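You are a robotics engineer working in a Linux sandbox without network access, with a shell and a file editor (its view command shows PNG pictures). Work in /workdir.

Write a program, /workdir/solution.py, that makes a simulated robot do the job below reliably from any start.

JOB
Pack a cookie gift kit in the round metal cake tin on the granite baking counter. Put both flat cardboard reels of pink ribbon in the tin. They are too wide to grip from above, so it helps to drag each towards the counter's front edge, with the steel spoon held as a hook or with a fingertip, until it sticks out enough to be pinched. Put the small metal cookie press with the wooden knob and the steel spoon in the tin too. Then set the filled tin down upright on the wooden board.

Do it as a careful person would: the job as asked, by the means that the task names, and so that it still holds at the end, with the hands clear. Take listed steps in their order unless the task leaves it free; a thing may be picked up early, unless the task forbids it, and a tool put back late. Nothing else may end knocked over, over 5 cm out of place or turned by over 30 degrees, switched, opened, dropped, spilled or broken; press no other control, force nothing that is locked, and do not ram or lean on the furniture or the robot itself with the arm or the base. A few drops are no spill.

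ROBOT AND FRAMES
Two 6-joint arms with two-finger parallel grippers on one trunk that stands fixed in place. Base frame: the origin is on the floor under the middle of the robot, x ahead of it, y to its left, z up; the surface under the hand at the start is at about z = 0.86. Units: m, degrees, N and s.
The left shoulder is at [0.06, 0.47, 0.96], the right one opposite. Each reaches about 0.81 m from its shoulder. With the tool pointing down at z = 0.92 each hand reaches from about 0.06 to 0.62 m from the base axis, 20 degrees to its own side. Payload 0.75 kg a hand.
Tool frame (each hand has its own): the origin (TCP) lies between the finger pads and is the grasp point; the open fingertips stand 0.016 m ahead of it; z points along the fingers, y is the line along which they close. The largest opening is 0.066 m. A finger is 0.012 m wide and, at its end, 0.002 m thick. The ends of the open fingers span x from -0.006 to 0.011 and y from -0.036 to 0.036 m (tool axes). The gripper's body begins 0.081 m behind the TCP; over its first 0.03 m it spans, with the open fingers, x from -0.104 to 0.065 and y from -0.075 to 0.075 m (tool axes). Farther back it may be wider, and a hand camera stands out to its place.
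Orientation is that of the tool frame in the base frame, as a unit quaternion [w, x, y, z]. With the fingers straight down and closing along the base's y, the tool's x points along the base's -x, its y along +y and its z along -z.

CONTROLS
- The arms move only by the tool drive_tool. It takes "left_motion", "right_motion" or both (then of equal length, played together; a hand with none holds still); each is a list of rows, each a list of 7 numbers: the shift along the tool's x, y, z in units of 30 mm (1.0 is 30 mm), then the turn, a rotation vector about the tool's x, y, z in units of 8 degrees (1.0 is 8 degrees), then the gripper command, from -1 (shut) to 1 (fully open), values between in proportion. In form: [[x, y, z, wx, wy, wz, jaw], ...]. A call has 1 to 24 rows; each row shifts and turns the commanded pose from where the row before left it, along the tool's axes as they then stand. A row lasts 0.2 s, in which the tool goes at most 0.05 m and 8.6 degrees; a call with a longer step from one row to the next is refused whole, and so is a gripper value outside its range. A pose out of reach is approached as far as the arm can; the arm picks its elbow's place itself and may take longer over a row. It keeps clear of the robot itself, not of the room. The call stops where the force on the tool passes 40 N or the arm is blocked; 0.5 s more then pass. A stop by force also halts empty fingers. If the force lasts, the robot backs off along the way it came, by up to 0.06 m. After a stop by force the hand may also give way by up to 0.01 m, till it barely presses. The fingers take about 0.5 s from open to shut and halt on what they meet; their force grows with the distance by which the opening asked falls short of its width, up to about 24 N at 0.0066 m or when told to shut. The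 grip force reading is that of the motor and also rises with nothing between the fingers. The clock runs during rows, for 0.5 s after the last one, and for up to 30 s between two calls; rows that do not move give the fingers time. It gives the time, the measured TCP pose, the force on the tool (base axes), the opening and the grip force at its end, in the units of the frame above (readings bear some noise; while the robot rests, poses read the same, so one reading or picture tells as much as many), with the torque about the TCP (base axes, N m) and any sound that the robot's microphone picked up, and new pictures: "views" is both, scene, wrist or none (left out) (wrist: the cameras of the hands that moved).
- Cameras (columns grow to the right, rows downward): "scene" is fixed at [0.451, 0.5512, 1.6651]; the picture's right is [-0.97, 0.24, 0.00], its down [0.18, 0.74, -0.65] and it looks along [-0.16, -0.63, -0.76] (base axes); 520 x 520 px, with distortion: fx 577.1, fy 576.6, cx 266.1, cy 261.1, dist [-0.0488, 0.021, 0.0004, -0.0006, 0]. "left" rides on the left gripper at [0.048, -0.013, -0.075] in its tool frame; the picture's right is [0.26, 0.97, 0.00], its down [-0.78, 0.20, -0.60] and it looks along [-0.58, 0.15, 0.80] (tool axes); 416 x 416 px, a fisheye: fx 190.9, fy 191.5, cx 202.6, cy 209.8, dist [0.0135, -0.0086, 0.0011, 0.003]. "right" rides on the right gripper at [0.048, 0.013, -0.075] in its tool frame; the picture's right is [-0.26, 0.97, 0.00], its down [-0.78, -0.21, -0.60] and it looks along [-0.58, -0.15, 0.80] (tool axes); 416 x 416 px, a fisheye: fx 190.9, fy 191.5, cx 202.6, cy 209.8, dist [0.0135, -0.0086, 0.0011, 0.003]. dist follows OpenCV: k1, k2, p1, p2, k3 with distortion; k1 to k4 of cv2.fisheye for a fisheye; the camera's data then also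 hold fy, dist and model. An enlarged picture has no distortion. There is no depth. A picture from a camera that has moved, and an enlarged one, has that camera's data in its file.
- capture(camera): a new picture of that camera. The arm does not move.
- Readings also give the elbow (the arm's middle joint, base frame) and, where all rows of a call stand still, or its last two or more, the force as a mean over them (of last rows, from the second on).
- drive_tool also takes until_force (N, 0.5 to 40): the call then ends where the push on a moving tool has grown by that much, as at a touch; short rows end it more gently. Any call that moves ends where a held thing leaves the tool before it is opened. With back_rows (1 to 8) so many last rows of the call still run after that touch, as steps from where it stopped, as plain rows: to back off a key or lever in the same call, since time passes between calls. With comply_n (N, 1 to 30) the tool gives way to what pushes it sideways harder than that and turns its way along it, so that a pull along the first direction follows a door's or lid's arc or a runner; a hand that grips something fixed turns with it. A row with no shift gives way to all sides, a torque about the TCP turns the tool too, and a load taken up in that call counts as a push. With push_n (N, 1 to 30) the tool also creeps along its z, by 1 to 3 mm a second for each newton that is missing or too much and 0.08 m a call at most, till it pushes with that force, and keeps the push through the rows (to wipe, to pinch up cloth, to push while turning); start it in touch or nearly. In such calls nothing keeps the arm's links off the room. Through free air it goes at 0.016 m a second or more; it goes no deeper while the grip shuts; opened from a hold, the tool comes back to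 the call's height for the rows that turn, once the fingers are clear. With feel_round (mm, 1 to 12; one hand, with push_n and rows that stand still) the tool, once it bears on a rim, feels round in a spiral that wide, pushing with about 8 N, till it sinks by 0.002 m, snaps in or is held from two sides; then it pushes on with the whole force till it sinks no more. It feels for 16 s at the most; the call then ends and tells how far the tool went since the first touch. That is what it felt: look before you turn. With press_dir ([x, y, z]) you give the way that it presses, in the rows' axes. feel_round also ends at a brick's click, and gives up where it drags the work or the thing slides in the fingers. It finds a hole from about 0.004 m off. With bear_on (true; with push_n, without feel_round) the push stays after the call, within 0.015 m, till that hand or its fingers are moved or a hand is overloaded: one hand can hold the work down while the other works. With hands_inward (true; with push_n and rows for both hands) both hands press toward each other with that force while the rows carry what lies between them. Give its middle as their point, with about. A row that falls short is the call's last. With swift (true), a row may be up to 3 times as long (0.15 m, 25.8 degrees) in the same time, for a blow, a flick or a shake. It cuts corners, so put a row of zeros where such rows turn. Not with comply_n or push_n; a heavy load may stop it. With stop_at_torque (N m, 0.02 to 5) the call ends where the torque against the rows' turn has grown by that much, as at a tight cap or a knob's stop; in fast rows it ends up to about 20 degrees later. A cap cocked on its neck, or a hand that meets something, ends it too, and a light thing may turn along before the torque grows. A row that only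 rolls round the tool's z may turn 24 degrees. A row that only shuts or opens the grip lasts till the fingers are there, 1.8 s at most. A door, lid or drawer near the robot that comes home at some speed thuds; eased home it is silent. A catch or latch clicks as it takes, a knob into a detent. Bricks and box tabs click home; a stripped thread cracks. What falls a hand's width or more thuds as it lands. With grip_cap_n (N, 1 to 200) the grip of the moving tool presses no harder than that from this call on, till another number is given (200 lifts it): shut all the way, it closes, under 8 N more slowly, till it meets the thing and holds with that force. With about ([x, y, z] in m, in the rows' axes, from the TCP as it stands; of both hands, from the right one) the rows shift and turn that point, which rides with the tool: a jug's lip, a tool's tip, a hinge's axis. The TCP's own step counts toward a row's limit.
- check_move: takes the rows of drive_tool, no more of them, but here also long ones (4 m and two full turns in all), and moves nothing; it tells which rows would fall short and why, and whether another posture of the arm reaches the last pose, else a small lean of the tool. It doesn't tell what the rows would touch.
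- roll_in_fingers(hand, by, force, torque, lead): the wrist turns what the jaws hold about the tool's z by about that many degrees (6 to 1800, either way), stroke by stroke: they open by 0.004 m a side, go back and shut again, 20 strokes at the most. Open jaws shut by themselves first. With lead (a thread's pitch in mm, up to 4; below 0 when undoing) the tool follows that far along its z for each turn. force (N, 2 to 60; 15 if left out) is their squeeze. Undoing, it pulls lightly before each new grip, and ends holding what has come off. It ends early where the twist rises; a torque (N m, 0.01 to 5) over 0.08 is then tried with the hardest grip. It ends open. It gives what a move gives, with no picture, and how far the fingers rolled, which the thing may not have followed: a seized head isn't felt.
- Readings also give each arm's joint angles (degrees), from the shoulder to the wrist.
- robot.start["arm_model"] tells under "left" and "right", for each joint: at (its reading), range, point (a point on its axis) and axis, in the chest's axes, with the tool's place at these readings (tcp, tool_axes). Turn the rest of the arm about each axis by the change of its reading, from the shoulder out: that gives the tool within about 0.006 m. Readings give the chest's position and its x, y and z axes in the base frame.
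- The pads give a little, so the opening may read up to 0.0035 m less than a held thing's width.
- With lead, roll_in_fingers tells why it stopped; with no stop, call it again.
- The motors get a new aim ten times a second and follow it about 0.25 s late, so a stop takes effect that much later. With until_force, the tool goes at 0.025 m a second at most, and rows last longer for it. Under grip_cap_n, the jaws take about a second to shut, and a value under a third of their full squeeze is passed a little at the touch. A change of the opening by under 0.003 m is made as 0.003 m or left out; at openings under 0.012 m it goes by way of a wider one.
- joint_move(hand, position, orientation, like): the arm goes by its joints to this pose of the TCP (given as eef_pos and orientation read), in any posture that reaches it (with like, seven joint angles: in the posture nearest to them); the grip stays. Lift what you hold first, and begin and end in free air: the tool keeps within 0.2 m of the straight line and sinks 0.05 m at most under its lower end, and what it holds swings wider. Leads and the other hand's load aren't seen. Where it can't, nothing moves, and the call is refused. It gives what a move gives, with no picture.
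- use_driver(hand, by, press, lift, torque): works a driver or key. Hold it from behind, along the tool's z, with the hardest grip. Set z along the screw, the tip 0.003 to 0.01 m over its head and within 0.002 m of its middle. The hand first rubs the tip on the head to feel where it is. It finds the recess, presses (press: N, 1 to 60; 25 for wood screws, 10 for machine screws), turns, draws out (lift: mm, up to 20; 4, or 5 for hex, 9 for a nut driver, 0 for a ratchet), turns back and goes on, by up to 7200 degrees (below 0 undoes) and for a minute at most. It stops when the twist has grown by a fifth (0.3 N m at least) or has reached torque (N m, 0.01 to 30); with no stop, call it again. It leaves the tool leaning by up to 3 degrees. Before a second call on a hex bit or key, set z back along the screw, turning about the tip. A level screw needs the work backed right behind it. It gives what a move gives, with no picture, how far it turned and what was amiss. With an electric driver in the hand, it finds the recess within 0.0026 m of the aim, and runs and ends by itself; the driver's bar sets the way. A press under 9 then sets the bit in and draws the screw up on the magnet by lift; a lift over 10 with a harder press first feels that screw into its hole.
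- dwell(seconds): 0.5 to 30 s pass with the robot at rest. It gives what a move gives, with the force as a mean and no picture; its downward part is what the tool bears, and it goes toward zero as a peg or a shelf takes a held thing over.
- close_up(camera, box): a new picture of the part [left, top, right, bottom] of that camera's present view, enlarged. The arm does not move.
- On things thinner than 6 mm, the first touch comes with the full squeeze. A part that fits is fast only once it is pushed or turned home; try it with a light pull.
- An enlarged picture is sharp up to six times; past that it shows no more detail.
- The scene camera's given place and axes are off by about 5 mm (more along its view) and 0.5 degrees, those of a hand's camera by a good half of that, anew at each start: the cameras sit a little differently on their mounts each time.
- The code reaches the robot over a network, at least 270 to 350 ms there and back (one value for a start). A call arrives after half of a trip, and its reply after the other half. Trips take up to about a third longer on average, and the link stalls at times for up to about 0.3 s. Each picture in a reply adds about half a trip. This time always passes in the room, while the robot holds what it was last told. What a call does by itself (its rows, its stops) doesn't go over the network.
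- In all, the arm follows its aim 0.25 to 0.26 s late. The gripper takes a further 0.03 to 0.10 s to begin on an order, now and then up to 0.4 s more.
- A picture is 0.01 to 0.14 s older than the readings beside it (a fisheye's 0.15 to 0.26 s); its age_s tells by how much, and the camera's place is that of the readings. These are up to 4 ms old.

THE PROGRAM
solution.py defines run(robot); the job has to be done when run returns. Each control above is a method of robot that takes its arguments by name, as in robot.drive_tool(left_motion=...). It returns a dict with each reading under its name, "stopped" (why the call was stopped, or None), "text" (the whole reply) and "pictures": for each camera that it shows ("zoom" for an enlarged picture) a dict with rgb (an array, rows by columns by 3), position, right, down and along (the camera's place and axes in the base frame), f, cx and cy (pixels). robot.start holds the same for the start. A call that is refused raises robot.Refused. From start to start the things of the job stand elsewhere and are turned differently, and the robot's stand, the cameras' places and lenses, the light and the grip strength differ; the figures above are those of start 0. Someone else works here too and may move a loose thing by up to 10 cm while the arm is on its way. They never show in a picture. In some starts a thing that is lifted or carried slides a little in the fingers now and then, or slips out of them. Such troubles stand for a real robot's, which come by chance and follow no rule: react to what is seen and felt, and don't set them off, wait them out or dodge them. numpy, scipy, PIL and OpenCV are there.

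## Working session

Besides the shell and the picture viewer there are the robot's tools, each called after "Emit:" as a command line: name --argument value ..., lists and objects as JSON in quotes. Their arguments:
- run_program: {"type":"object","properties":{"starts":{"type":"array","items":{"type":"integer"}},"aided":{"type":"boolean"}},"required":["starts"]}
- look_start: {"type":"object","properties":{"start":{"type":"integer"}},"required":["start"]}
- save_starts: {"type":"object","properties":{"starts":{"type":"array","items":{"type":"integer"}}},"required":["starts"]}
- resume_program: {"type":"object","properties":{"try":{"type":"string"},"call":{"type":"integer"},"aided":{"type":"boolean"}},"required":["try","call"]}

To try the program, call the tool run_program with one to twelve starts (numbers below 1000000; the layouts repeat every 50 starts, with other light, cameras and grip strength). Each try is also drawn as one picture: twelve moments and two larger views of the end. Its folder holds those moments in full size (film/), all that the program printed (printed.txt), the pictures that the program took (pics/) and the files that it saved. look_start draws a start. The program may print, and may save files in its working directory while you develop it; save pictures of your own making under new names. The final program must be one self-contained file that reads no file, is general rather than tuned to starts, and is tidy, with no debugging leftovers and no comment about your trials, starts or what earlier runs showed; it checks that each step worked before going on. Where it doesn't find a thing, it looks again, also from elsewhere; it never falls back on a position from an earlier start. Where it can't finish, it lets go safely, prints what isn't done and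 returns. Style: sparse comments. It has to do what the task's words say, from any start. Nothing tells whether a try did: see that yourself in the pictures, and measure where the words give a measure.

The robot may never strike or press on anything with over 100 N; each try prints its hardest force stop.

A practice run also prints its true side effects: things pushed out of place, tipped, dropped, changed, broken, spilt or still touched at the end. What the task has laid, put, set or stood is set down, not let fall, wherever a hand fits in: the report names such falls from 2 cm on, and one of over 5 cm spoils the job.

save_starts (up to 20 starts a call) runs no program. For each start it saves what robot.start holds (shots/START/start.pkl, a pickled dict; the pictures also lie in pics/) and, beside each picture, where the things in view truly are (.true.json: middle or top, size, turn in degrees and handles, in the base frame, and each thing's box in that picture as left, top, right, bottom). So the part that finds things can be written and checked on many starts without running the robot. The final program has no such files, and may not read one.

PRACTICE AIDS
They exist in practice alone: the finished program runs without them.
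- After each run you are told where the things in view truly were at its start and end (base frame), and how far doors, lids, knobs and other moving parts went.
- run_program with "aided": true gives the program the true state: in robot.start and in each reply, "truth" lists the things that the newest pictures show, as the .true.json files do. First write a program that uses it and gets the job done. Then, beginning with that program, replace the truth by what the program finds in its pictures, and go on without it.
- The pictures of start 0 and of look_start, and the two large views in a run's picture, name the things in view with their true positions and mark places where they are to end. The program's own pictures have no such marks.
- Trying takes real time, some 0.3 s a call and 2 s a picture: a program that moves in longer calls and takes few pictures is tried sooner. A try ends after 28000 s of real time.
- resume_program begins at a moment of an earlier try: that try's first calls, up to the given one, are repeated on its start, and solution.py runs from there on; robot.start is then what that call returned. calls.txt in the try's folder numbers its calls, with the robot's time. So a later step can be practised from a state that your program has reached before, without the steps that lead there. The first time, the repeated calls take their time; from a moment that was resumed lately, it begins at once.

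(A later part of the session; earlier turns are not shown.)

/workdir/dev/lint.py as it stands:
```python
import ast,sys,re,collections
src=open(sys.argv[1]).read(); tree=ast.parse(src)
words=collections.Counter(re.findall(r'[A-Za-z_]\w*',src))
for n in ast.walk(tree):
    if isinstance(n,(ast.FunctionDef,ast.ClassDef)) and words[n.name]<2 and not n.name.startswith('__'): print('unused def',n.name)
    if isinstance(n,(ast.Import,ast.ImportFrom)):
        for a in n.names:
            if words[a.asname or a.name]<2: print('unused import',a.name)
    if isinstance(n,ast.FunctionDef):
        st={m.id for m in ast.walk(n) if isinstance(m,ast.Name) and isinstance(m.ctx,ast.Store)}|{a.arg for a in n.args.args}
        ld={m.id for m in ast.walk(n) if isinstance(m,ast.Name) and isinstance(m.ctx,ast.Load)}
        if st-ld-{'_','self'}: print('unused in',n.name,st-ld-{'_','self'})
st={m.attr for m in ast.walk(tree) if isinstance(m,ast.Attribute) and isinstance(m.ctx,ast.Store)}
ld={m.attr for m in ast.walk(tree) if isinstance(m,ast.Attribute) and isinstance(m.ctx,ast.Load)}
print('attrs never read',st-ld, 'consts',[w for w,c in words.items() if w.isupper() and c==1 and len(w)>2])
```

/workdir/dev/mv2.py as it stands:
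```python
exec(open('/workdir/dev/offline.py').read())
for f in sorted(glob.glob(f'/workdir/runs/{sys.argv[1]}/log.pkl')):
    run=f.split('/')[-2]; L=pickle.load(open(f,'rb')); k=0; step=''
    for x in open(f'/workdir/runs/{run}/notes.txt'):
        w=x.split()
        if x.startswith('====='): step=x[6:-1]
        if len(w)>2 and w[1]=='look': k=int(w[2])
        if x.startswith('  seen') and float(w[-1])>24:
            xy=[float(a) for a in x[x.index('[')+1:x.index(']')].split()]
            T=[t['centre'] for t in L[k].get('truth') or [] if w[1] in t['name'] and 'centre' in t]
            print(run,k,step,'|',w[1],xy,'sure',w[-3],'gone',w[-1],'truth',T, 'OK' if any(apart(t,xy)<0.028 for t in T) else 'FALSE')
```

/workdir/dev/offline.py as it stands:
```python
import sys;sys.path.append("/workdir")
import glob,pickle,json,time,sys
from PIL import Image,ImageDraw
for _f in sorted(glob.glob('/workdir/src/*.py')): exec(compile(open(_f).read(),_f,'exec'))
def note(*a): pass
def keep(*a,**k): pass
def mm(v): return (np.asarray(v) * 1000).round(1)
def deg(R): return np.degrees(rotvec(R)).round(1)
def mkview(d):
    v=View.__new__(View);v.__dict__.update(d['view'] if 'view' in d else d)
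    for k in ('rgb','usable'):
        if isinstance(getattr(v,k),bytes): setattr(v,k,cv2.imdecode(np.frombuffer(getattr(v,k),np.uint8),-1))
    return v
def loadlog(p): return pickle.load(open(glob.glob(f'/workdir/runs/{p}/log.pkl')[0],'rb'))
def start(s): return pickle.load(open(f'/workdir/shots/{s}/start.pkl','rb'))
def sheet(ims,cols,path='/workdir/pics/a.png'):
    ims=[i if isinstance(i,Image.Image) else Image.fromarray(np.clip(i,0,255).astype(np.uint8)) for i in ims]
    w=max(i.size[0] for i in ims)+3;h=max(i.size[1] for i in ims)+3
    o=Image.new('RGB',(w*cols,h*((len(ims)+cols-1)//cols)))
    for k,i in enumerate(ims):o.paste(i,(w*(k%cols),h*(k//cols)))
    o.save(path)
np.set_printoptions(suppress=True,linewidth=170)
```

Emit:
run_program --starts '[50,52,54,55,56,57,58,60,62,65]' --aided true

```text
start 50: the program ran to its end; ended at 425 s after 198 calls; force stops 0; side effects: none; picture: runs/021_start50/film.png
truly, at the start (base frame, m): ribbon reel middle [0.353, -0.025, 0.871], turned 112.0 degrees; round cake tin middle [0.516, -0.17, 0.89], turned -97.0 degrees; ribbon reel middle [0.334, -0.157, 0.871], turned -60.0 degrees; star cookie press middle [0.443, 0.02, 0.88], turned 90.0 degrees; table spoon middle [0.35, 0.07, 0.863], turned 180.0 degrees; wooden spice board middle [0.5, 0.16, 0.866], turned -180.0 degrees; dish of apricot glaze middle [0.42, -0.37, 0.873], turned 90.0 degrees; stand mixer bowl middle [0.54, 0.33, 0.954], turned -90.0 degrees; stand mixer whisk middle [0.54, 0.35, 0.947], turned to 0.0 degrees (shut 0.0, open 360.0); stand mixer tilt head middle [0.598, 0.35, 1.15], turned to -0.0 degrees (shut 0.0, open 55.0); pastry brush middle [0.42, -0.5, 0.866], turned 180.0 degrees; baking counter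 second drawer middle [0.458, -0.26, 0.716], slid to 0.0 (shut 0.0, open 0.38); kitchen scale tare button middle [0.654, -0.025, 0.879], slid to -0.0 (shut 0.0, open 0.002); plain layer gateau middle [0.7, -0.33, 0.978], turned 90.0 degrees
truly, at the end (base frame, m): ribbon reel middle [0.475, 0.192, 0.886], turned -159.0 degrees; round cake tin middle [0.48, 0.145, 0.902], turned -69.0 degrees; ribbon reel middle [0.517, 0.128, 0.886], turned -10.0 degrees; star cookie press middle [0.435, 0.128, 0.895], turned -131.0 degrees; table spoon middle [0.495, 0.118, 0.921], turned 117.0 degrees; wooden spice board middle [0.5, 0.16, 0.866], turned -180.0 degrees; dish of apricot glaze middle [0.42, -0.37, 0.873], turned 90.0 degrees
truly, parts that move: stand mixer whisk turns from 0 (shut) to 360 (open) degrees: 0 at the start, 0 to 0 on the way, 0 at the end; stand mixer tilt head turns from 0 (shut) to 55 (open) degrees: -0 at the start, -0 to -0 on the way, -0 at the end; baking counter second drawer slides from 0 (shut) to 380 (open) mm: 0 at the start, 0 to 0 on the way, 0 at the end; kitchen scale tare button slides from 0 (shut) to 2 (open) mm: -0 at the start, -0 to -0 on the way, -0 at the end; baking counter first drawer slides from 0 (shut) to 380 (open) mm: 0 at the start, 0 to 0 on the way, 0 at the end; stand mixer speed dial turns from 0 (shut) to 120 (open) degrees: 0 at the start, 0 to 0 on the way, 0 at the end; icing turntable plate turns from 0 (shut) to 360 (open) degrees: 0 at the start, 0 to 0 on the way, 0 at the end
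Done.

start 52: the program ran to its end; ended at 415 s after 193 calls; force stops 0; side effects: none; picture: runs/021_start52/film.png
truly, at the start (base frame, m): ribbon reel middle [0.347, -0.082, 0.871], turned 128.0 degrees; round cake tin middle [0.53, -0.13, 0.89], turned 90.0 degrees; ribbon reel middle [0.31, -0.257, 0.871], turned 142.0 degrees; star cookie press middle [0.458, 0.023, 0.88], turned 167.0 degrees; table spoon middle [0.314, 0.133, 0.863], turned 112.0 degrees; wooden spice board middle [0.5, 0.16, 0.866], turned -180.0 degrees; dish of apricot glaze middle [0.42, -0.37, 0.873], turned 90.0 degrees; stand mixer bowl middle [0.54, 0.33, 0.954], turned -90.0 degrees; stand mixer whisk middle [0.54, 0.35, 0.947], turned to 0.0 degrees (shut 0.0, open 360.0); pastry brush middle [0.42, -0.5, 0.866], turned 180.0 degrees; stand mixer tilt head middle [0.598, 0.35, 1.15], turned to -0.0 degrees (shut 0.0, open 55.0); baking counter second drawer middle [0.458, -0.26, 0.716], slid to 0.0 (shut 0.0, open 0.38); plain layer gateau middle [0.7, -0.33, 0.978], turned 90.0 degrees; kitchen scale tare button middle [0.654, -0.025, 0.879], slid to -0.0 (shut 0.0, open 0.002); icing turntable plate middle [0.7, -0.33, 0.946], turned to 0.0 degrees (shut 0.0, open 360.0)
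truly, at the end (base frame, m): ribbon reel middle [0.429, 0.163, 0.886], turned -101.0 degrees; round cake tin middle [0.471, 0.147, 0.902], turned 179.0 degrees; ribbon reel middle [0.502, 0.174, 0.886], turned -105.0 degrees; star cookie press middle [0.469, 0.101, 0.895], turned 8.0 degrees; table spoon middle [0.5, 0.173, 0.922], turned -161.0 degrees; wooden spice board middle [0.5, 0.16, 0.866], turned -180.0 degrees; dish of apricot glaze middle [0.42, -0.37, 0.873], turned 90.0 degrees
truly, parts that move: stand mixer whisk turns from 0 (shut) to 360 (open) degrees: 0 at the start, 0 to 0 on the way, 0 at the end; stand mixer tilt head turns from 0 (shut) to 55 (open) degrees: -0 at the start, -0 to -0 on the way, -0 at the end; baking counter second drawer slides from 0 (shut) to 380 (open) mm: 0 at the start, 0 to 0 on the way, 0 at the end; kitchen scale tare button slides from 0 (shut) to 2 (open) mm: -0 at the start, -0 to -0 on the way, -0 at the end; icing turntable plate turns from 0 (shut) to 360 (open) degrees: 0 at the start, 0 to 0 on the way, 0 at the end; baking counter first drawer slides from 0 (shut) to 380 (open) mm: 0 at the start, 0 to 0 on the way, 0 at the end; stand mixer speed dial turns from 0 (shut) to 120 (open) degrees: 0 at the start, 0 to 0 on the way, 0 at the end; tart shell iron lid turns from 0 (shut) to 100 (open) degrees: -0 at the start, -0 to -0 on the way, -0 at the end
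Done.

start 54: the program ran to its end; ended at 436 s after 205 calls; force stops 0; side effects: none; picture: runs/021_start54/film.png
truly, at the start (base frame, m): ribbon reel middle [0.327, -0.014, 0.871], turned -77.0 degrees; round cake tin middle [0.446, -0.176, 0.89], turned 12.0 degrees; ribbon reel middle [0.278, -0.116, 0.871], turned 4.0 degrees; star cookie press middle [0.423, 0.002, 0.88], turned 12.0 degrees; table spoon middle [0.264, 0.146, 0.863], turned 100.0 degrees; wooden spice board middle [0.45, 0.16, 0.866], turned -180.0 degrees; stand mixer bowl middle [0.49, 0.33, 0.954], turned -90.0 degrees; stand mixer whisk middle [0.49, 0.35, 0.947], turned to 0.0 degrees (shut 0.0, open 360.0); stand mixer tilt head middle [0.548, 0.35, 1.15], turned to -0.0 degrees (shut 0.0, open 55.0); dish of apricot glaze middle [0.37, -0.37, 0.873], turned 90.0 degrees; stand mixer speed dial middle [0.64, 0.294, 1.01], turned to 0.0 degrees (shut 0.0, open 120.0); kitchen scale tare button middle [0.604, -0.025, 0.879], slid to -0.0 (shut 0.0, open 0.002); stand mixer middle [0.538, 0.35, 0.977], turned -90.0 degrees; baking counter first drawer middle [0.408, 0.28, 0.716], slid to 0.0 (shut 0.0, open 0.38)
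truly, at the end (base frame, m): ribbon reel middle [0.412, 0.185, 0.886], turned -15.0 degrees; round cake tin middle [0.43, 0.149, 0.902], turned 40.0 degrees; ribbon reel middle [0.474, 0.147, 0.886], turned 56.0 degrees; star cookie press middle [0.42, 0.107, 0.895], turned 30.0 degrees; table spoon middle [0.444, 0.128, 0.92], turned 122.0 degrees; wooden spice board middle [0.45, 0.16, 0.866], turned -180.0 degrees; dish of apricot glaze middle [0.37, -0.37, 0.873], turned 90.0 degrees; pastry brush middle [0.37, -0.5, 0.866], turned 180.0 degrees; stand mixer bowl middle [0.49, 0.33, 0.954], turned -90.0 degrees; stand mixer whisk middle [0.49, 0.35, 0.947], turned to 0.0 degrees (shut 0.0, open 360.0)
truly, parts that move: stand mixer whisk turns from 0 (shut) to 360 (open) degrees: 0 at the start, 0 to 0 on the way, 0 at the end; stand mixer tilt head turns from 0 (shut) to 55 (open) degrees: -0 at the start, -0 to -0 on the way, -0 at the end; stand mixer speed dial turns from 0 (shut) to 120 (open) degrees: 0 at the start, 0 to 0 on the way, 0 at the end; kitchen scale tare button slides from 0 (shut) to 2 (open) mm: -0 at the start, -0 to -0 on the way, -0 at the end; baking counter first drawer slides from 0 (shut) to 380 (open) mm: 0 at the start, 0 to 0 on the way, 0 at the end; icing turntable plate turns from 0 (shut) to 360 (open) degrees: 0 at the start, 0 to 0 on the way, 0 at the end; baking counter second drawer slides from 0 (shut) to 380 (open) mm: 0 at the start, 0 to 0 on the way, 0 at the end; tart shell iron lid turns from 0 (shut) to 100 (open) degrees: -0 at the start, -0 to -0 on the way, -0 at the end
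Done.

start 55: the program ran to its end; ended at 424 s after 201 calls; force stops 0; side effects: none; picture: runs/021_start55/film.png
truly, at the start (base frame, m): ribbon reel middle [0.369, -0.046, 0.871], turned -35.0 degrees; round cake tin middle [0.53, -0.13, 0.89], turned 90.0 degrees; ribbon reel middle [0.354, -0.211, 0.871], turned -15.0 degrees; star cookie press middle [0.458, 0.008, 0.88], turned 90.0 degrees; table spoon middle [0.337, 0.136, 0.863], turned 97.0 degrees; wooden spice board middle [0.5, 0.16, 0.866], turned -180.0 degrees; dish of apricot glaze middle [0.42, -0.37, 0.873], turned 90.0 degrees; stand mixer bowl middle [0.54, 0.33, 0.954], turned -90.0 degrees; stand mixer whisk middle [0.54, 0.35, 0.947], turned to 0.0 degrees (shut 0.0, open 360.0); stand mixer tilt head middle [0.598, 0.35, 1.15], turned to -0.0 degrees (shut 0.0, open 55.0); pastry brush middle [0.42, -0.5, 0.866], turned 180.0 degrees; baking counter second drawer middle [0.458, -0.26, 0.716], slid to 0.0 (shut 0.0, open 0.38); kitchen scale tare button middle [0.654, -0.025, 0.879], slid to -0.0 (shut 0.0, open 0.002); plain layer gateau middle [0.7, -0.33, 0.978], turned 90.0 degrees
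truly, at the end (base frame, m): ribbon reel middle [0.515, 0.182, 0.886], turned 79.0 degrees; round cake tin middle [0.483, 0.151, 0.902], turned 176.0 degrees; ribbon reel middle [0.443, 0.165, 0.886], turned 109.0 degrees; star cookie press middle [0.476, 0.102, 0.895], turned -84.0 degrees; table spoon middle [0.456, 0.126, 0.922], turned 43.0 degrees; wooden spice board middle [0.5, 0.16, 0.866], turned 180.0 degrees; dish of apricot glaze middle [0.42, -0.37, 0.873], turned 90.0 degrees
truly, parts that move: stand mixer whisk turns from 0 (shut) to 360 (open) degrees: 0 at the start, 0 to 0 on the way, 0 at the end; stand mixer tilt head turns from 0 (shut) to 55 (open) degrees: -0 at the start, -0 to -0 on the way, -0 at the end; baking counter second drawer slides from 0 (shut) to 380 (open) mm: 0 at the start, 0 to 0 on the way, 0 at the end; kitchen scale tare button slides from 0 (shut) to 2 (open) mm: -0 at the start, -0 to -0 on the way, -0 at the end; baking counter first drawer slides from 0 (shut) to 380 (open) mm: 0 at the start, 0 to 0 on the way, 0 at the end; stand mixer speed dial turns from 0 (shut) to 120 (open) degrees: 0 at the start, 0 to 0 on the way, 0 at the end; icing turntable plate turns from 0 (shut) to 360 (open) degrees: 0 at the start, 0 to 0 on the way, 0 at the end
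Done.

start 56: the program ran to its end; ended at 425 s after 207 calls; force stops 0; side effects: none; picture: runs/021_start56/film.png
truly, at the start (base frame, m): ribbon reel middle [0.302, -0.048, 0.871], turned 83.0 degrees; round cake tin middle [0.53, -0.069, 0.89], turned 1.0 degrees; ribbon reel middle [0.309, -0.153, 0.871], turned -39.0 degrees; star cookie press middle [0.391, -0.024, 0.88], turned 0.0 degrees; table spoon middle [0.319, 0.131, 0.863], turned 89.0 degrees; wooden spice board middle [0.487, 0.184, 0.866], turned -170.0 degrees; dish of apricot glaze middle [0.42, -0.32, 0.873], turned 90.0 degrees; stand mixer bowl middle [0.54, 0.381, 0.954], turned -90.0 degrees; stand mixer whisk middle [0.54, 0.4, 0.947], turned to 0.0 degrees (shut 0.0, open 360.0); stand mixer tilt head middle [0.597, 0.4, 1.15], turned to -0.0 degrees (shut 0.0, open 55.0); pastry brush middle [0.42, -0.45, 0.866], turned -180.0 degrees; baking counter second drawer middle [0.458, -0.21, 0.716], slid to 0.0 (shut 0.0, open 0.38)
truly, at the end (base frame, m): ribbon reel middle [0.42, 0.14, 0.886], turned -126.0 degrees; round cake tin middle [0.459, 0.161, 0.902], turned 89.0 degrees; ribbon reel middle [0.496, 0.137, 0.886], turned 49.0 degrees; star cookie press middle [0.459, 0.205, 0.895], turned 80.0 degrees; table spoon middle [0.484, 0.136, 0.921], turned -172.0 degrees; wooden spice board middle [0.487, 0.184, 0.866], turned -170.0 degrees; dish of apricot glaze middle [0.42, -0.32, 0.873], turned 90.0 degrees; pastry brush middle [0.42, -0.45, 0.866], turned -180.0 degrees
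truly, parts that move: stand mixer whisk turns from 0 (shut) to 360 (open) degrees: 0 at the start, 0 to 0 on the way, 0 at the end; stand mixer tilt head turns from 0 (shut) to 55 (open) degrees: -0 at the start, -0 to -0 on the way, -0 at the end; baking counter second drawer slides from 0 (shut) to 380 (open) mm: 0 at the start, 0 to 0 on the way, 0 at the end; kitchen scale tare button slides from 0 (shut) to 2 (open) mm: -0 at the start, -0 to -0 on the way, -0 at the end; baking counter first drawer slides from 0 (shut) to 380 (open) mm: 0 at the start, 0 to 0 on the way, 0 at the end; stand mixer speed dial turns from 0 (shut) to 120 (open) degrees: 0 at the start, 0 to 0 on the way, 0 at the end; icing turntable plate turns from 0 (shut) to 360 (open) degrees: 0 at the start, 0 to 0 on the way, 0 at the end; tart shell iron lid turns from 0 (shut) to 100 (open) degrees: -0 at the start, -0 to -0 on the way, -0 at the end
Done.

start 57: the program ran to its end; ended at 427 s after 199 calls; force stops 0; side effects: none; picture: runs/021_start57/film.png
truly, at the start (base frame, m): ribbon reel middle [0.255, -0.072, 0.871], turned -78.0 degrees; round cake tin middle [0.44, -0.162, 0.89], turned -166.0 degrees; ribbon reel middle [0.273, -0.185, 0.871], turned 161.0 degrees; star cookie press middle [0.393, 0.02, 0.88], turned 90.0 degrees; table spoon middle [0.291, 0.11, 0.863], turned -87.0 degrees; wooden spice board middle [0.45, 0.16, 0.866], turned -180.0 degrees; dish of apricot glaze middle [0.37, -0.37, 0.873], turned 90.0 degrees; stand mixer bowl middle [0.49, 0.33, 0.954], turned -90.0 degrees; stand mixer whisk middle [0.49, 0.35, 0.947], turned to 0.0 degrees (shut 0.0, open 360.0); stand mixer tilt head middle [0.548, 0.35, 1.15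], turned to -0.0 degrees (shut 0.0, open 55.0); plain layer gateau middle [0.65, -0.33, 0.978], turned 90.0 degrees; pastry brush middle [0.37, -0.5, 0.866], turned 180.0 degrees; icing turntable plate middle [0.65, -0.33, 0.946], turned to 0.0 degrees (shut 0.0, open 360.0); baking counter second drawer middle [0.408, -0.26, 0.716], slid to 0.0 (shut 0.0, open 0.38); icing turntable middle [0.65, -0.33, 0.9], turned -90.0 degrees; stand mixer speed dial middle [0.64, 0.294, 1.01], turned to 0.0 degrees (shut 0.0, open 120.0)
truly, at the end (base frame, m): ribbon reel middle [0.47, 0.156, 0.886], turned 9.0 degrees; round cake tin middle [0.43, 0.146, 0.902], turned -105.0 degrees; ribbon reel middle [0.403, 0.175, 0.886], turned -95.0 degrees; star cookie press middle [0.411, 0.112, 0.895], turned -101.0 degrees; table spoon middle [0.441, 0.152, 0.916], turned -179.0 degrees; wooden spice board middle [0.45, 0.16, 0.866], turned -180.0 degrees; dish of apricot glaze middle [0.37, -0.37, 0.873], turned 90.0 degrees; pastry brush middle [0.37, -0.5, 0.866], turned 180.0 degrees; stand mixer whisk middle [0.49, 0.35, 0.947], turned to 0.0 degrees (shut 0.0, open 360.0); stand mixer bowl middle [0.49, 0.33, 0.954], turned -90.0 degrees
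truly, parts that move: stand mixer whisk turns from 0 (shut) to 360 (open) degrees: 0 at the start, 0 to 0 on the way, 0 at the end; stand mixer tilt head turns from 0 (shut) to 55 (open) degrees: -0 at the start, -0 to -0 on the way, -0 at the end; icing turntable plate turns from 0 (shut) to 360 (open) degrees: 0 at the start, 0 to 0 on the way, 0 at the end; baking counter second drawer slides from 0 (shut) to 380 (open) mm: 0 at the start, 0 to 0 on the way, 0 at the end; stand mixer speed dial turns from 0 (shut) to 120 (open) degrees: 0 at the start, 0 to 0 on the way, 0 at the end; baking counter first drawer slides from 0 (shut) to 380 (open) mm: 0 at the start, 0 to 0 on the way, 0 at the end; kitchen scale tare button slides from 0 (shut) to 2 (open) mm: -0 at the start, -0 to -0 on the way, -0 at the end; tart shell iron lid turns from 0 (shut) to 100 (open) degrees: -0 at the start, -0 to -0 on the way, -0 at the end
Done.

start 58: the program ran to its end; ended at 447 s after 211 calls; force stops 0; side effects: none; picture: runs/021_start58/film.png
truly, at the start (base frame, m): ribbon reel middle [0.326, -0.135, 0.871], turned 40.0 degrees; round cake tin middle [0.48, -0.18, 0.89], turned 90.0 degrees; ribbon reel middle [0.262, -0.323, 0.871], turned 4.0 degrees; star cookie press middle [0.393, -0.03, 0.88], turned 90.0 degrees; table spoon middle [0.243, 0.098, 0.863], turned -84.0 degrees; wooden spice board middle [0.45, 0.11, 0.866], turned -180.0 degrees; stand mixer tilt head middle [0.548, 0.3, 1.15], turned to -0.0 degrees (shut 0.0, open 55.0); stand mixer whisk middle [0.49, 0.3, 0.947], turned to 0.0 degrees (shut 0.0, open 360.0); stand mixer bowl middle [0.49, 0.28, 0.954], turned -90.0 degrees; dish of apricot glaze middle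 [0.37, -0.42, 0.873], turned 90.0 degrees; stand mixer middle [0.538, 0.3, 0.977], turned -90.0 degrees; plain layer gateau middle [0.65, -0.38, 0.978], turned 90.0 degrees; icing turntable plate middle [0.65, -0.38, 0.946], turned to 0.0 degrees (shut 0.0, open 360.0); pastry brush middle [0.37, -0.55, 0.866], turned 180.0 degrees; icing turntable middle [0.65, -0.38, 0.9], turned -90.0 degrees; baking counter second drawer middle [0.408, -0.31, 0.716], slid to 0.0 (shut 0.0, open 0.38)
truly, at the end (base frame, m): ribbon reel middle [0.398, 0.117, 0.886], turned 154.0 degrees; round cake tin middle [0.435, 0.098, 0.902], turned 148.0 degrees; ribbon reel middle [0.468, 0.12, 0.886], turned 79.0 degrees; star cookie press middle [0.441, 0.056, 0.895], turned 149.0 degrees; table spoon middle [0.461, 0.093, 0.92], turned 165.0 degrees; wooden spice board middle [0.45, 0.11, 0.866], turned -180.0 degrees; dish of apricot glaze middle [0.37, -0.42, 0.873], turned 90.0 degrees; stand mixer whisk middle [0.49, 0.3, 0.947], turned to 0.0 degrees (shut 0.0, open 360.0); stand mixer bowl middle [0.49, 0.28, 0.954], turned -90.0 degrees
truly, parts that move: stand mixer tilt head turns from 0 (shut) to 55 (open) degrees: -0 at the start, -0 to -0 on the way, -0 at the end; stand mixer whisk turns from 0 (shut) to 360 (open) degrees: 0 at the start, 0 to 0 on the way, 0 at the end; icing turntable plate turns from 0 (shut) to 360 (open) degrees: 0 at the start, 0 to 0 on the way, 0 at the end; baking counter second drawer slides from 0 (shut) to 380 (open) mm: 0 at the start, 0 to 0 on the way, 0 at the end; baking counter first drawer slides from 0 (shut) to 380 (open) mm: 0 at the start, 0 to 0 on the way, 0 at the end; kitchen scale tare button slides from 0 (shut) to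 2 (open) mm: -0 at the start, -0 to -0 on the way, -0 at the end; stand mixer speed dial turns from 0 (shut) to 120 (open) degrees: 0 at the start, 0 to 0 on the way, 0 at the end
Done.

start 60: the program ran to its end; ended at 460 s after 210 calls; force stops 0; side effects: none; picture: runs/021_start60/film.png
truly, at the start (base frame, m): ribbon reel middle [0.29, -0.04, 0.871], turned 17.0 degrees; round cake tin middle [0.467, -0.127, 0.89], turned -179.0 degrees; ribbon reel middle [0.268, -0.201, 0.871], turned -128.0 degrees; star cookie press middle [0.448, 0.009, 0.88], turned 86.0 degrees; table spoon middle [0.263, 0.113, 0.863], turned 64.0 degrees; wooden spice board middle [0.45, 0.16, 0.866], turned -180.0 degrees; dish of apricot glaze middle [0.37, -0.37, 0.873], turned 90.0 degrees; stand mixer bowl middle [0.49, 0.33, 0.954], turned -90.0 degrees; stand mixer whisk middle [0.49, 0.35, 0.947], turned to 0.0 degrees (shut 0.0, open 360.0); stand mixer tilt head middle [0.548, 0.35, 1.15], turned to -0.0 degrees (shut 0.0, open 55.0); kitchen scale tare button middle [0.604, -0.025, 0.879], slid to -0.0 (shut 0.0, open 0.002); stand mixer speed dial middle [0.64, 0.294, 1.01], turned to 0.0 degrees (shut 0.0, open 120.0); baking counter second drawer middle [0.408, -0.26, 0.716], slid to 0.0 (shut 0.0, open 0.38); stand mixer middle [0.538, 0.35, 0.977], turned -90.0 degrees
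truly, at the end (base frame, m): ribbon reel middle [0.397, 0.173, 0.886], turned 123.0 degrees; round cake tin middle [0.431, 0.147, 0.902], turned -117.0 degrees; ribbon reel middle [0.468, 0.168, 0.886], turned -36.0 degrees; star cookie press middle [0.422, 0.108, 0.895], turned -143.0 degrees; table spoon middle [0.453, 0.136, 0.92], turned 150.0 degrees; wooden spice board middle [0.45, 0.16, 0.866], turned 180.0 degrees; dish of apricot glaze middle [0.37, -0.37, 0.873], turned 90.0 degrees; pastry brush middle [0.37, -0.5, 0.866], turned 180.0 degrees; stand mixer bowl middle [0.49, 0.33, 0.954], turned -90.0 degrees; stand mixer whisk middle [0.49, 0.35, 0.947], turned to 0.0 degrees (shut 0.0, open 360.0)
truly, parts that move: stand mixer whisk turns from 0 (shut) to 360 (open) degrees: 0 at the start, 0 to 0 on the way, 0 at the end; stand mixer tilt head turns from 0 (shut) to 55 (open) degrees: -0 at the start, -0 to -0 on the way, -0 at the end; kitchen scale tare button slides from 0 (shut) to 2 (open) mm: -0 at the start, -0 to -0 on the way, -0 at the end; stand mixer speed dial turns from 0 (shut) to 120 (open) degrees: 0 at the start, 0 to 0 on the way, 0 at the end; baking counter second drawer slides from 0 (shut) to 380 (open) mm: 0 at the start, 0 to 0 on the way, 0 at the end; baking counter first drawer slides from 0 (shut) to 380 (open) mm: 0 at the start, 0 to 0 on the way, 0 at the end; icing turntable plate turns from 0 (shut) to 360 (open) degrees: 0 at the start, 0 to 0 on the way, 0 at the end; tart shell iron lid turns from 0 (shut) to 100 (open) degrees: -0 at the start, -0 to -0 on the way, -0 at the end
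Done.

start 62: the program ran to its end; ended at 428 s after 191 calls; force stops 0; side effects: none; picture: runs/021_start62/film.png
truly, at the start (base frame, m): ribbon reel middle [0.266, -0.091, 0.871], turned 139.0 degrees; round cake tin middle [0.471, -0.173, 0.89], turned -87.0 degrees; ribbon reel middle [0.263, -0.209, 0.871], turned -85.0 degrees; star cookie press middle [0.393, -0.03, 0.88], turned 90.0 degrees; table spoon middle [0.3, 0.02, 0.863], turned 180.0 degrees; wooden spice board middle [0.45, 0.11, 0.866], turned -180.0 degrees; dish of apricot glaze middle [0.37, -0.42, 0.873], turned 90.0 degrees; stand mixer bowl middle [0.49, 0.28, 0.954], turned -90.0 degrees; stand mixer whisk middle [0.49, 0.3, 0.947], turned to 0.0 degrees (shut 0.0, open 360.0); stand mixer tilt head middle [0.548, 0.3, 1.15], turned to -0.0 degrees (shut 0.0, open 55.0); kitchen scale tare button middle [0.604, -0.075, 0.879], slid to -0.0 (shut 0.0, open 0.002); stand mixer speed dial middle [0.64, 0.244, 1.01], turned to 0.0 degrees (shut 0.0, open 120.0); plain layer gateau middle [0.65, -0.38, 0.978], turned 90.0 degrees; baking counter second drawer middle [0.408, -0.31, 0.716], slid to 0.0 (shut 0.0, open 0.38); stand mixer middle [0.538, 0.3, 0.977], turned -90.0 degrees; icing turntable plate middle [0.65, -0.38, 0.946], turned to 0.0 degrees (shut 0.0, open 360.0)
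truly, at the end (base frame, m): ribbon reel middle [0.393, 0.131, 0.886], turned -122.0 degrees; round cake tin middle [0.422, 0.1, 0.902], turned -27.0 degrees; ribbon reel middle [0.465, 0.11, 0.886], turned 8.0 degrees; star cookie press middle [0.406, 0.051, 0.895], turned 113.0 degrees; table spoon middle [0.453, 0.092, 0.921], turned 156.0 degrees; wooden spice board middle [0.45, 0.11, 0.866], turned -180.0 degrees; dish of apricot glaze middle [0.37, -0.42, 0.873], turned 90.0 degrees; stand mixer whisk middle [0.49, 0.3, 0.947], turned to 0.0 degrees (shut 0.0, open 360.0); stand mixer bowl middle [0.49, 0.28, 0.954], turned -90.0 degrees; stand mixer tilt head middle [0.548, 0.3, 1.15], turned to -0.0 degrees (shut 0.0, open 55.0)
truly, parts that move: stand mixer whisk turns from 0 (shut) to 360 (open) degrees: 0 at the start, 0 to 0 on the way, 0 at the end; stand mixer tilt head turns from 0 (shut) to 55 (open) degrees: -0 at the start, -0 to -0 on the way, -0 at the end; kitchen scale tare button slides from 0 (shut) to 2 (open) mm: -0 at the start, -0 to -0 on the way, -0 at the end; stand mixer speed dial turns from 0 (shut) to 120 (open) degrees: 0 at the start, 0 to 0 on the way, 0 at the end; baking counter second drawer slides from 0 (shut) to 380 (open) mm: 0 at the start, 0 to 0 on the way, 0 at the end; icing turntable plate turns from 0 (shut) to 360 (open) degrees: 0 at the start, 0 to 0 on the way, 0 at the end; baking counter first drawer slides from 0 (shut) to 380 (open) mm: 0 at the start, 0 to 0 on the way, 0 at the end
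Done.

start 65: the program ran to its end; ended at 426 s after 206 calls; force stops 0; side effects: none; picture: runs/021_start65/film.png
truly, at the start (base frame, m): ribbon reel middle [0.377, -0.138, 0.871], turned -5.0 degrees; round cake tin middle [0.52, -0.19, 0.89], turned -176.0 degrees; ribbon reel middle [0.317, -0.302, 0.871], turned -154.0 degrees; star cookie press middle [0.49, -0.051, 0.88], turned -175.0 degrees; table spoon middle [0.332, 0.029, 0.863], turned -81.0 degrees; wooden spice board middle [0.5, 0.11, 0.866], turned -180.0 degrees; dish of apricot glaze middle [0.42, -0.42, 0.873], turned 90.0 degrees; stand mixer bowl middle [0.54, 0.28, 0.954], turned -90.0 degrees; stand mixer whisk middle [0.54, 0.3, 0.947], turned to 0.0 degrees (shut 0.0, open 360.0); stand mixer tilt head middle [0.598, 0.3, 1.15], turned to -0.0 degrees (shut 0.0, open 55.0); pastry brush middle [0.42, -0.55, 0.866], turned 180.0 degrees; plain layer gateau middle [0.7, -0.38, 0.978], turned 90.0 degrees; stand mixer speed dial middle [0.69, 0.244, 1.01], turned to 0.0 degrees (shut 0.0, open 120.0)
truly, at the end (base frame, m): ribbon reel middle [0.455, 0.117, 0.886], turned 135.0 degrees; round cake tin middle [0.486, 0.094, 0.902], turned -91.0 degrees; ribbon reel middle [0.524, 0.12, 0.886], turned -53.0 degrees; star cookie press middle [0.484, 0.042, 0.895], turned -19.0 degrees; table spoon middle [0.478, 0.102, 0.908], turned -39.0 degrees; wooden spice board middle [0.5, 0.111, 0.866], turned -180.0 degrees; dish of apricot glaze middle [0.42, -0.42, 0.873], turned 90.0 degrees
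truly, parts that move: stand mixer whisk turns from 0 (shut) to 360 (open) degrees: 0 at the start, 0 to 0 on the way, 0 at the end; stand mixer tilt head turns from 0 (shut) to 55 (open) degrees: -0 at the start, -0 to -0 on the way, -0 at the end; stand mixer speed dial turns from 0 (shut) to 120 (open) degrees: 0 at the start, 0 to 0 on the way, 0 at the end; baking counter first drawer slides from 0 (shut) to 380 (open) mm: 0 at the start, 0 to 0 on the way, 0 at the end; kitchen scale tare button slides from 0 (shut) to 2 (open) mm: -0 at the start, -0 to -0 on the way, -0 at the end; icing turntable plate turns from 0 (shut) to 360 (open) degrees: 0 at the start, 0 to 0 on the way, 0 at the end; baking counter second drawer slides from 0 (shut) to 380 (open) mm: 0 at the start, 0 to 0 on the way, 0 at the end
Done.
```

```bash
cd /workdir; grep -c "" runs/021*/notes.txt | wc -l; grep -n -E "NOT UNDER|STOPPED|TROUBLE|MOVED" runs/021*/notes.txt | cut -c1-220; python3 dev/mv2.py '021*' | cut -c1-200; grep -h "spoon in tin" runs/02[01]*/notes.txt | awk '{print $4}' | tr '\n' ' '; echo; grep -h "^held" runs/02[01]*/notes.txt | tr '\n' ' ' | sed 's/held//g; s/  */ /g' | cut -c1-1400; echo; grep -h "^swing" runs/02[01]*/notes.txt | tr '\n' ' ' | sed 's/swing//g'; grep -h " look " runs/02[01]*/notes.txt | awk '$4==0' | wc -l
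```

```text
10
runs/021_start55/notes.txt:33:NOT UNDER THE FINGERTIP
runs/021_start65/notes.txt:51:right STOPPED None [-3.2 -8.4  6.8] 0.0655 [('stopped', None), ('time', 72.9), ('right hand out of reach, approached as far as the arm can', "row 4 (row 4: the arm would meet the robot's bod
runs/021_start65/notes.txt:121:right STOPPED None [-2.5  3.8  5. ] 0.0655 [('stopped', None), ('time', 166.1), ('right hand out of reach, approached as far as the arm can', "row 3 (row 3: the arm would meet the robot's b
021_start52 39 the tin on the board | press [0.4514, 0.0202] sure 0.49 gone 83.2 truth [[0.383, -0.033, 0.883]] FALSE
021_start55 9 both reels in the tin | reel [0.3961, -0.1858] sure 0.34 gone 55.1 truth [[0.369, -0.046, 0.871], [0.4, -0.186, 0.871]] OK
0.86 0.76 1.15 0.87 0.62 1.18 0.69 1.07 1.08 0.62 0.84 0.87 1.0 0.99 1.07 0.9 
 [ 3.3 0. 36.1] [ 3.5 0. 34.4] [ 3.9 0. 35.1] [ 4.3 0. 32.6] [ 4. 0. 38.5] [ 5.3 0. 34.6] [ 5.8 0. 35.9] [ 6.1 0. 32.3] [ 2.7 0. 33.7] [ 3.1 0. 31. ] [ 2.9 0. 34. ] [ 3.5 0. 31.6] [ 3.1 0. 34.7] [ 5.1 0. 35.2] [ 3.3 0. 31.7] [ 3.9 0. 29.3] [ 1.6 0. 41.2] [ 2.6 0. 38. ] [ 4.1 0. 39.8] [ 4.2 0. 41. ] [ 5. 0. 34.] [ 5.5 0. 32.1] [ 3.2 0. 37.4] [ 3.6 0. 33.7] [ 2.5 0. 37.8] [ 2.7 0. 35.7] [ 5. 0. 35.1] [ 5.2 0. 32.1] [ 2.1 0. 38.4] [ 3.6 0. 45.7] [ 2.1 0. 38.1] [ 2.7 0. 34.3] [ 3.9 0. 32.8] [ 3.7 0. 31.5] [ 3.6 0. 34.8] [ 4.1 0. 31.7] [ 4. 0. 36.3] [ 4.3 0. 35.1] [ 2.4 0. 34.3] [ 3.2 0. 33.7] [ 3.3 0. 37.4] [ 3.7 0. 35.2] [ 3.5 0. 36.1] [ 4.1 0. 34.7] [ 3.1 0. 33.3] [ 3.3 0. 30.4] [ 4.7 0. 36.1] [ 5.2 0. 32.6] [ 4.9 0. 34.1] [ 6.1 0. 31.1] [ 4.5 0. 33.5] [ 5.2 0. 30.7] [ 4.9 0. 35.9] [ 5.3 0. 33.7] [ 3. 0. 36.6] [ 3.6 0. 32.8] [ 1.9 0. 38.2] [ 2.4 0. 35.1] [ 1.7 0. 41.2] [ 2.2 0. 35.3] [ 2.1 0. 38.7] [ 3.2 0. 36.4] [ 5.3 0. 34.1] [ 5.9 0. 31. ]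 

 (-14, 4, -0.001) 0.8  (11, 7, -0.001) 0.71  (-9, 1, -0.004) 0.62  (-12, -3, -0.004) 0.33  (0, 6, 0.002) 0.76  (-9, 1, -0.004) 0.54  (-5, 2, -0.004) 0.8  (1, 3, -0.001) 0.54  (3, 3, -0.001) 0.67  (-7, 2, -0.004) 0.59  (-5, 5, 0.002) 0.76  (3, 7, -0.004) 0.64  (-14, 4, -0.004) 0.73  (0, 7, 0.002) 0.6  (-3, 4, -0.004) 0.69  (1, 5, -0.004) 0.5  (-11, 2, -0.004) 0.8  (-4, 1, -0.004) 0.6  (-5, 3, -0.004) 0.81  (-9, 3, -0.001) 0.52  (-12, 5, -0.004) 0.66  (10, 0, -0.004) 0.55  (-14, 4, -0.004) 0.74  (10, 5, -0.001) 0.57  (1, 7, 0.002) 0.59  (7, 6, -0.001) 0.6  (0, 6, -0.001) 0.69  (10, 6, -0.004) 0.6  (10, 3, -0.001) 0.64  (-13, 3, -0.004) 0.65  (-5, 2, -0.004) 0.65  (1, 1, -0.001) 0.53 2
```

View /workdir/runs/021_start65/film.png

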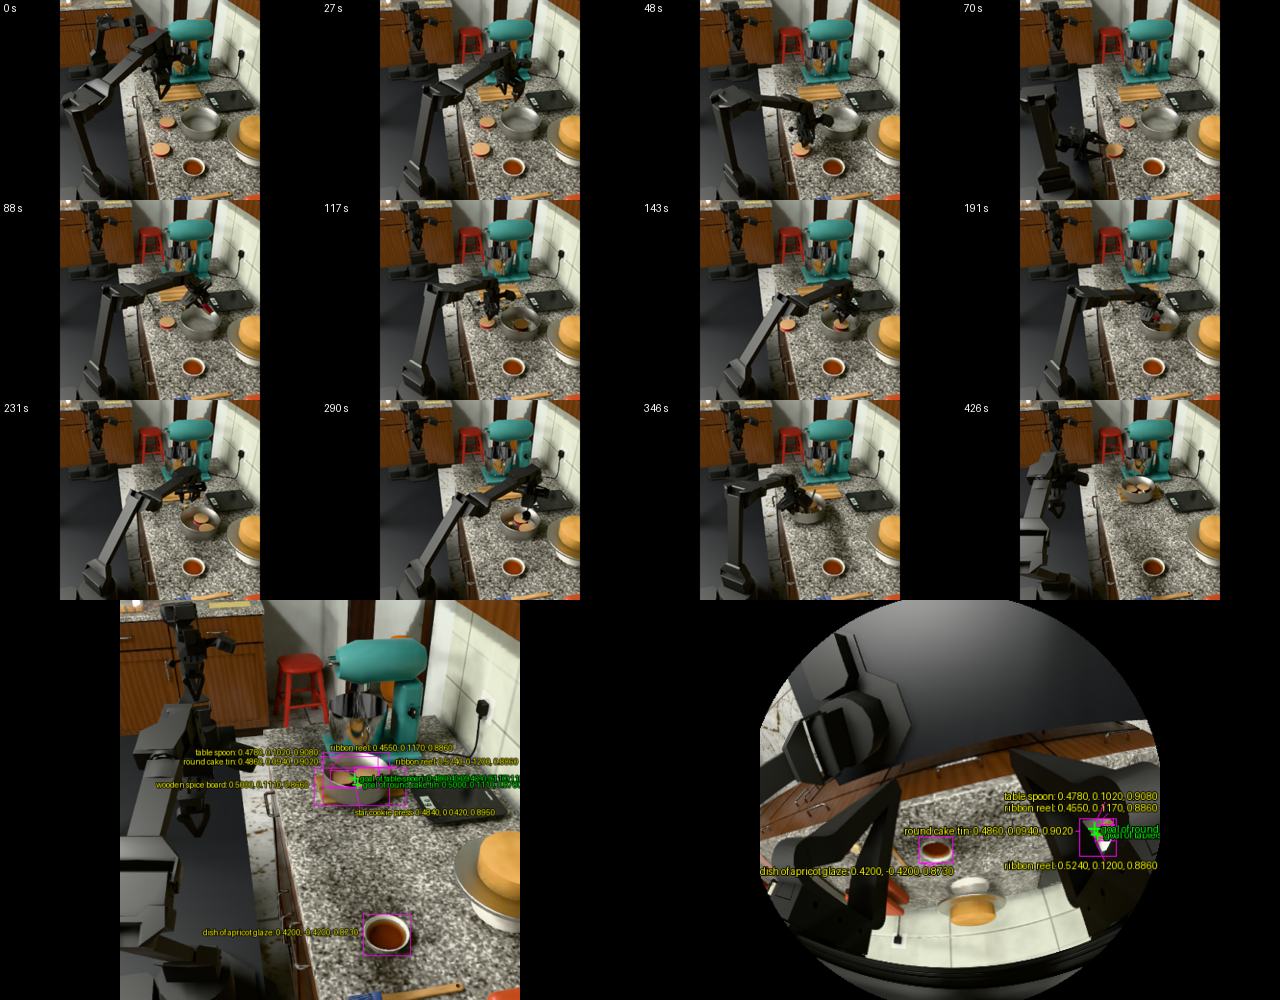

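```bash
cd /workdir && cat build_final.sh && ./build_final.sh && wc -l solution.py && python3 dev/lint.py solution.py && grep -n "truth\|DEV\|open(\|note(" solution.py | head
```

```text
#!/bin/sh
cd /workdir; cat src/*.py | grep -v '#DEV$' > ${1:-solution.py}; python3 -m py_compile ${1:-solution.py}
2066 solution.py
attrs never read set() consts ['INTER_CUBIC', 'TM_CCOEFF_NORMED', 'WARP_INVERSE_MAP']
```

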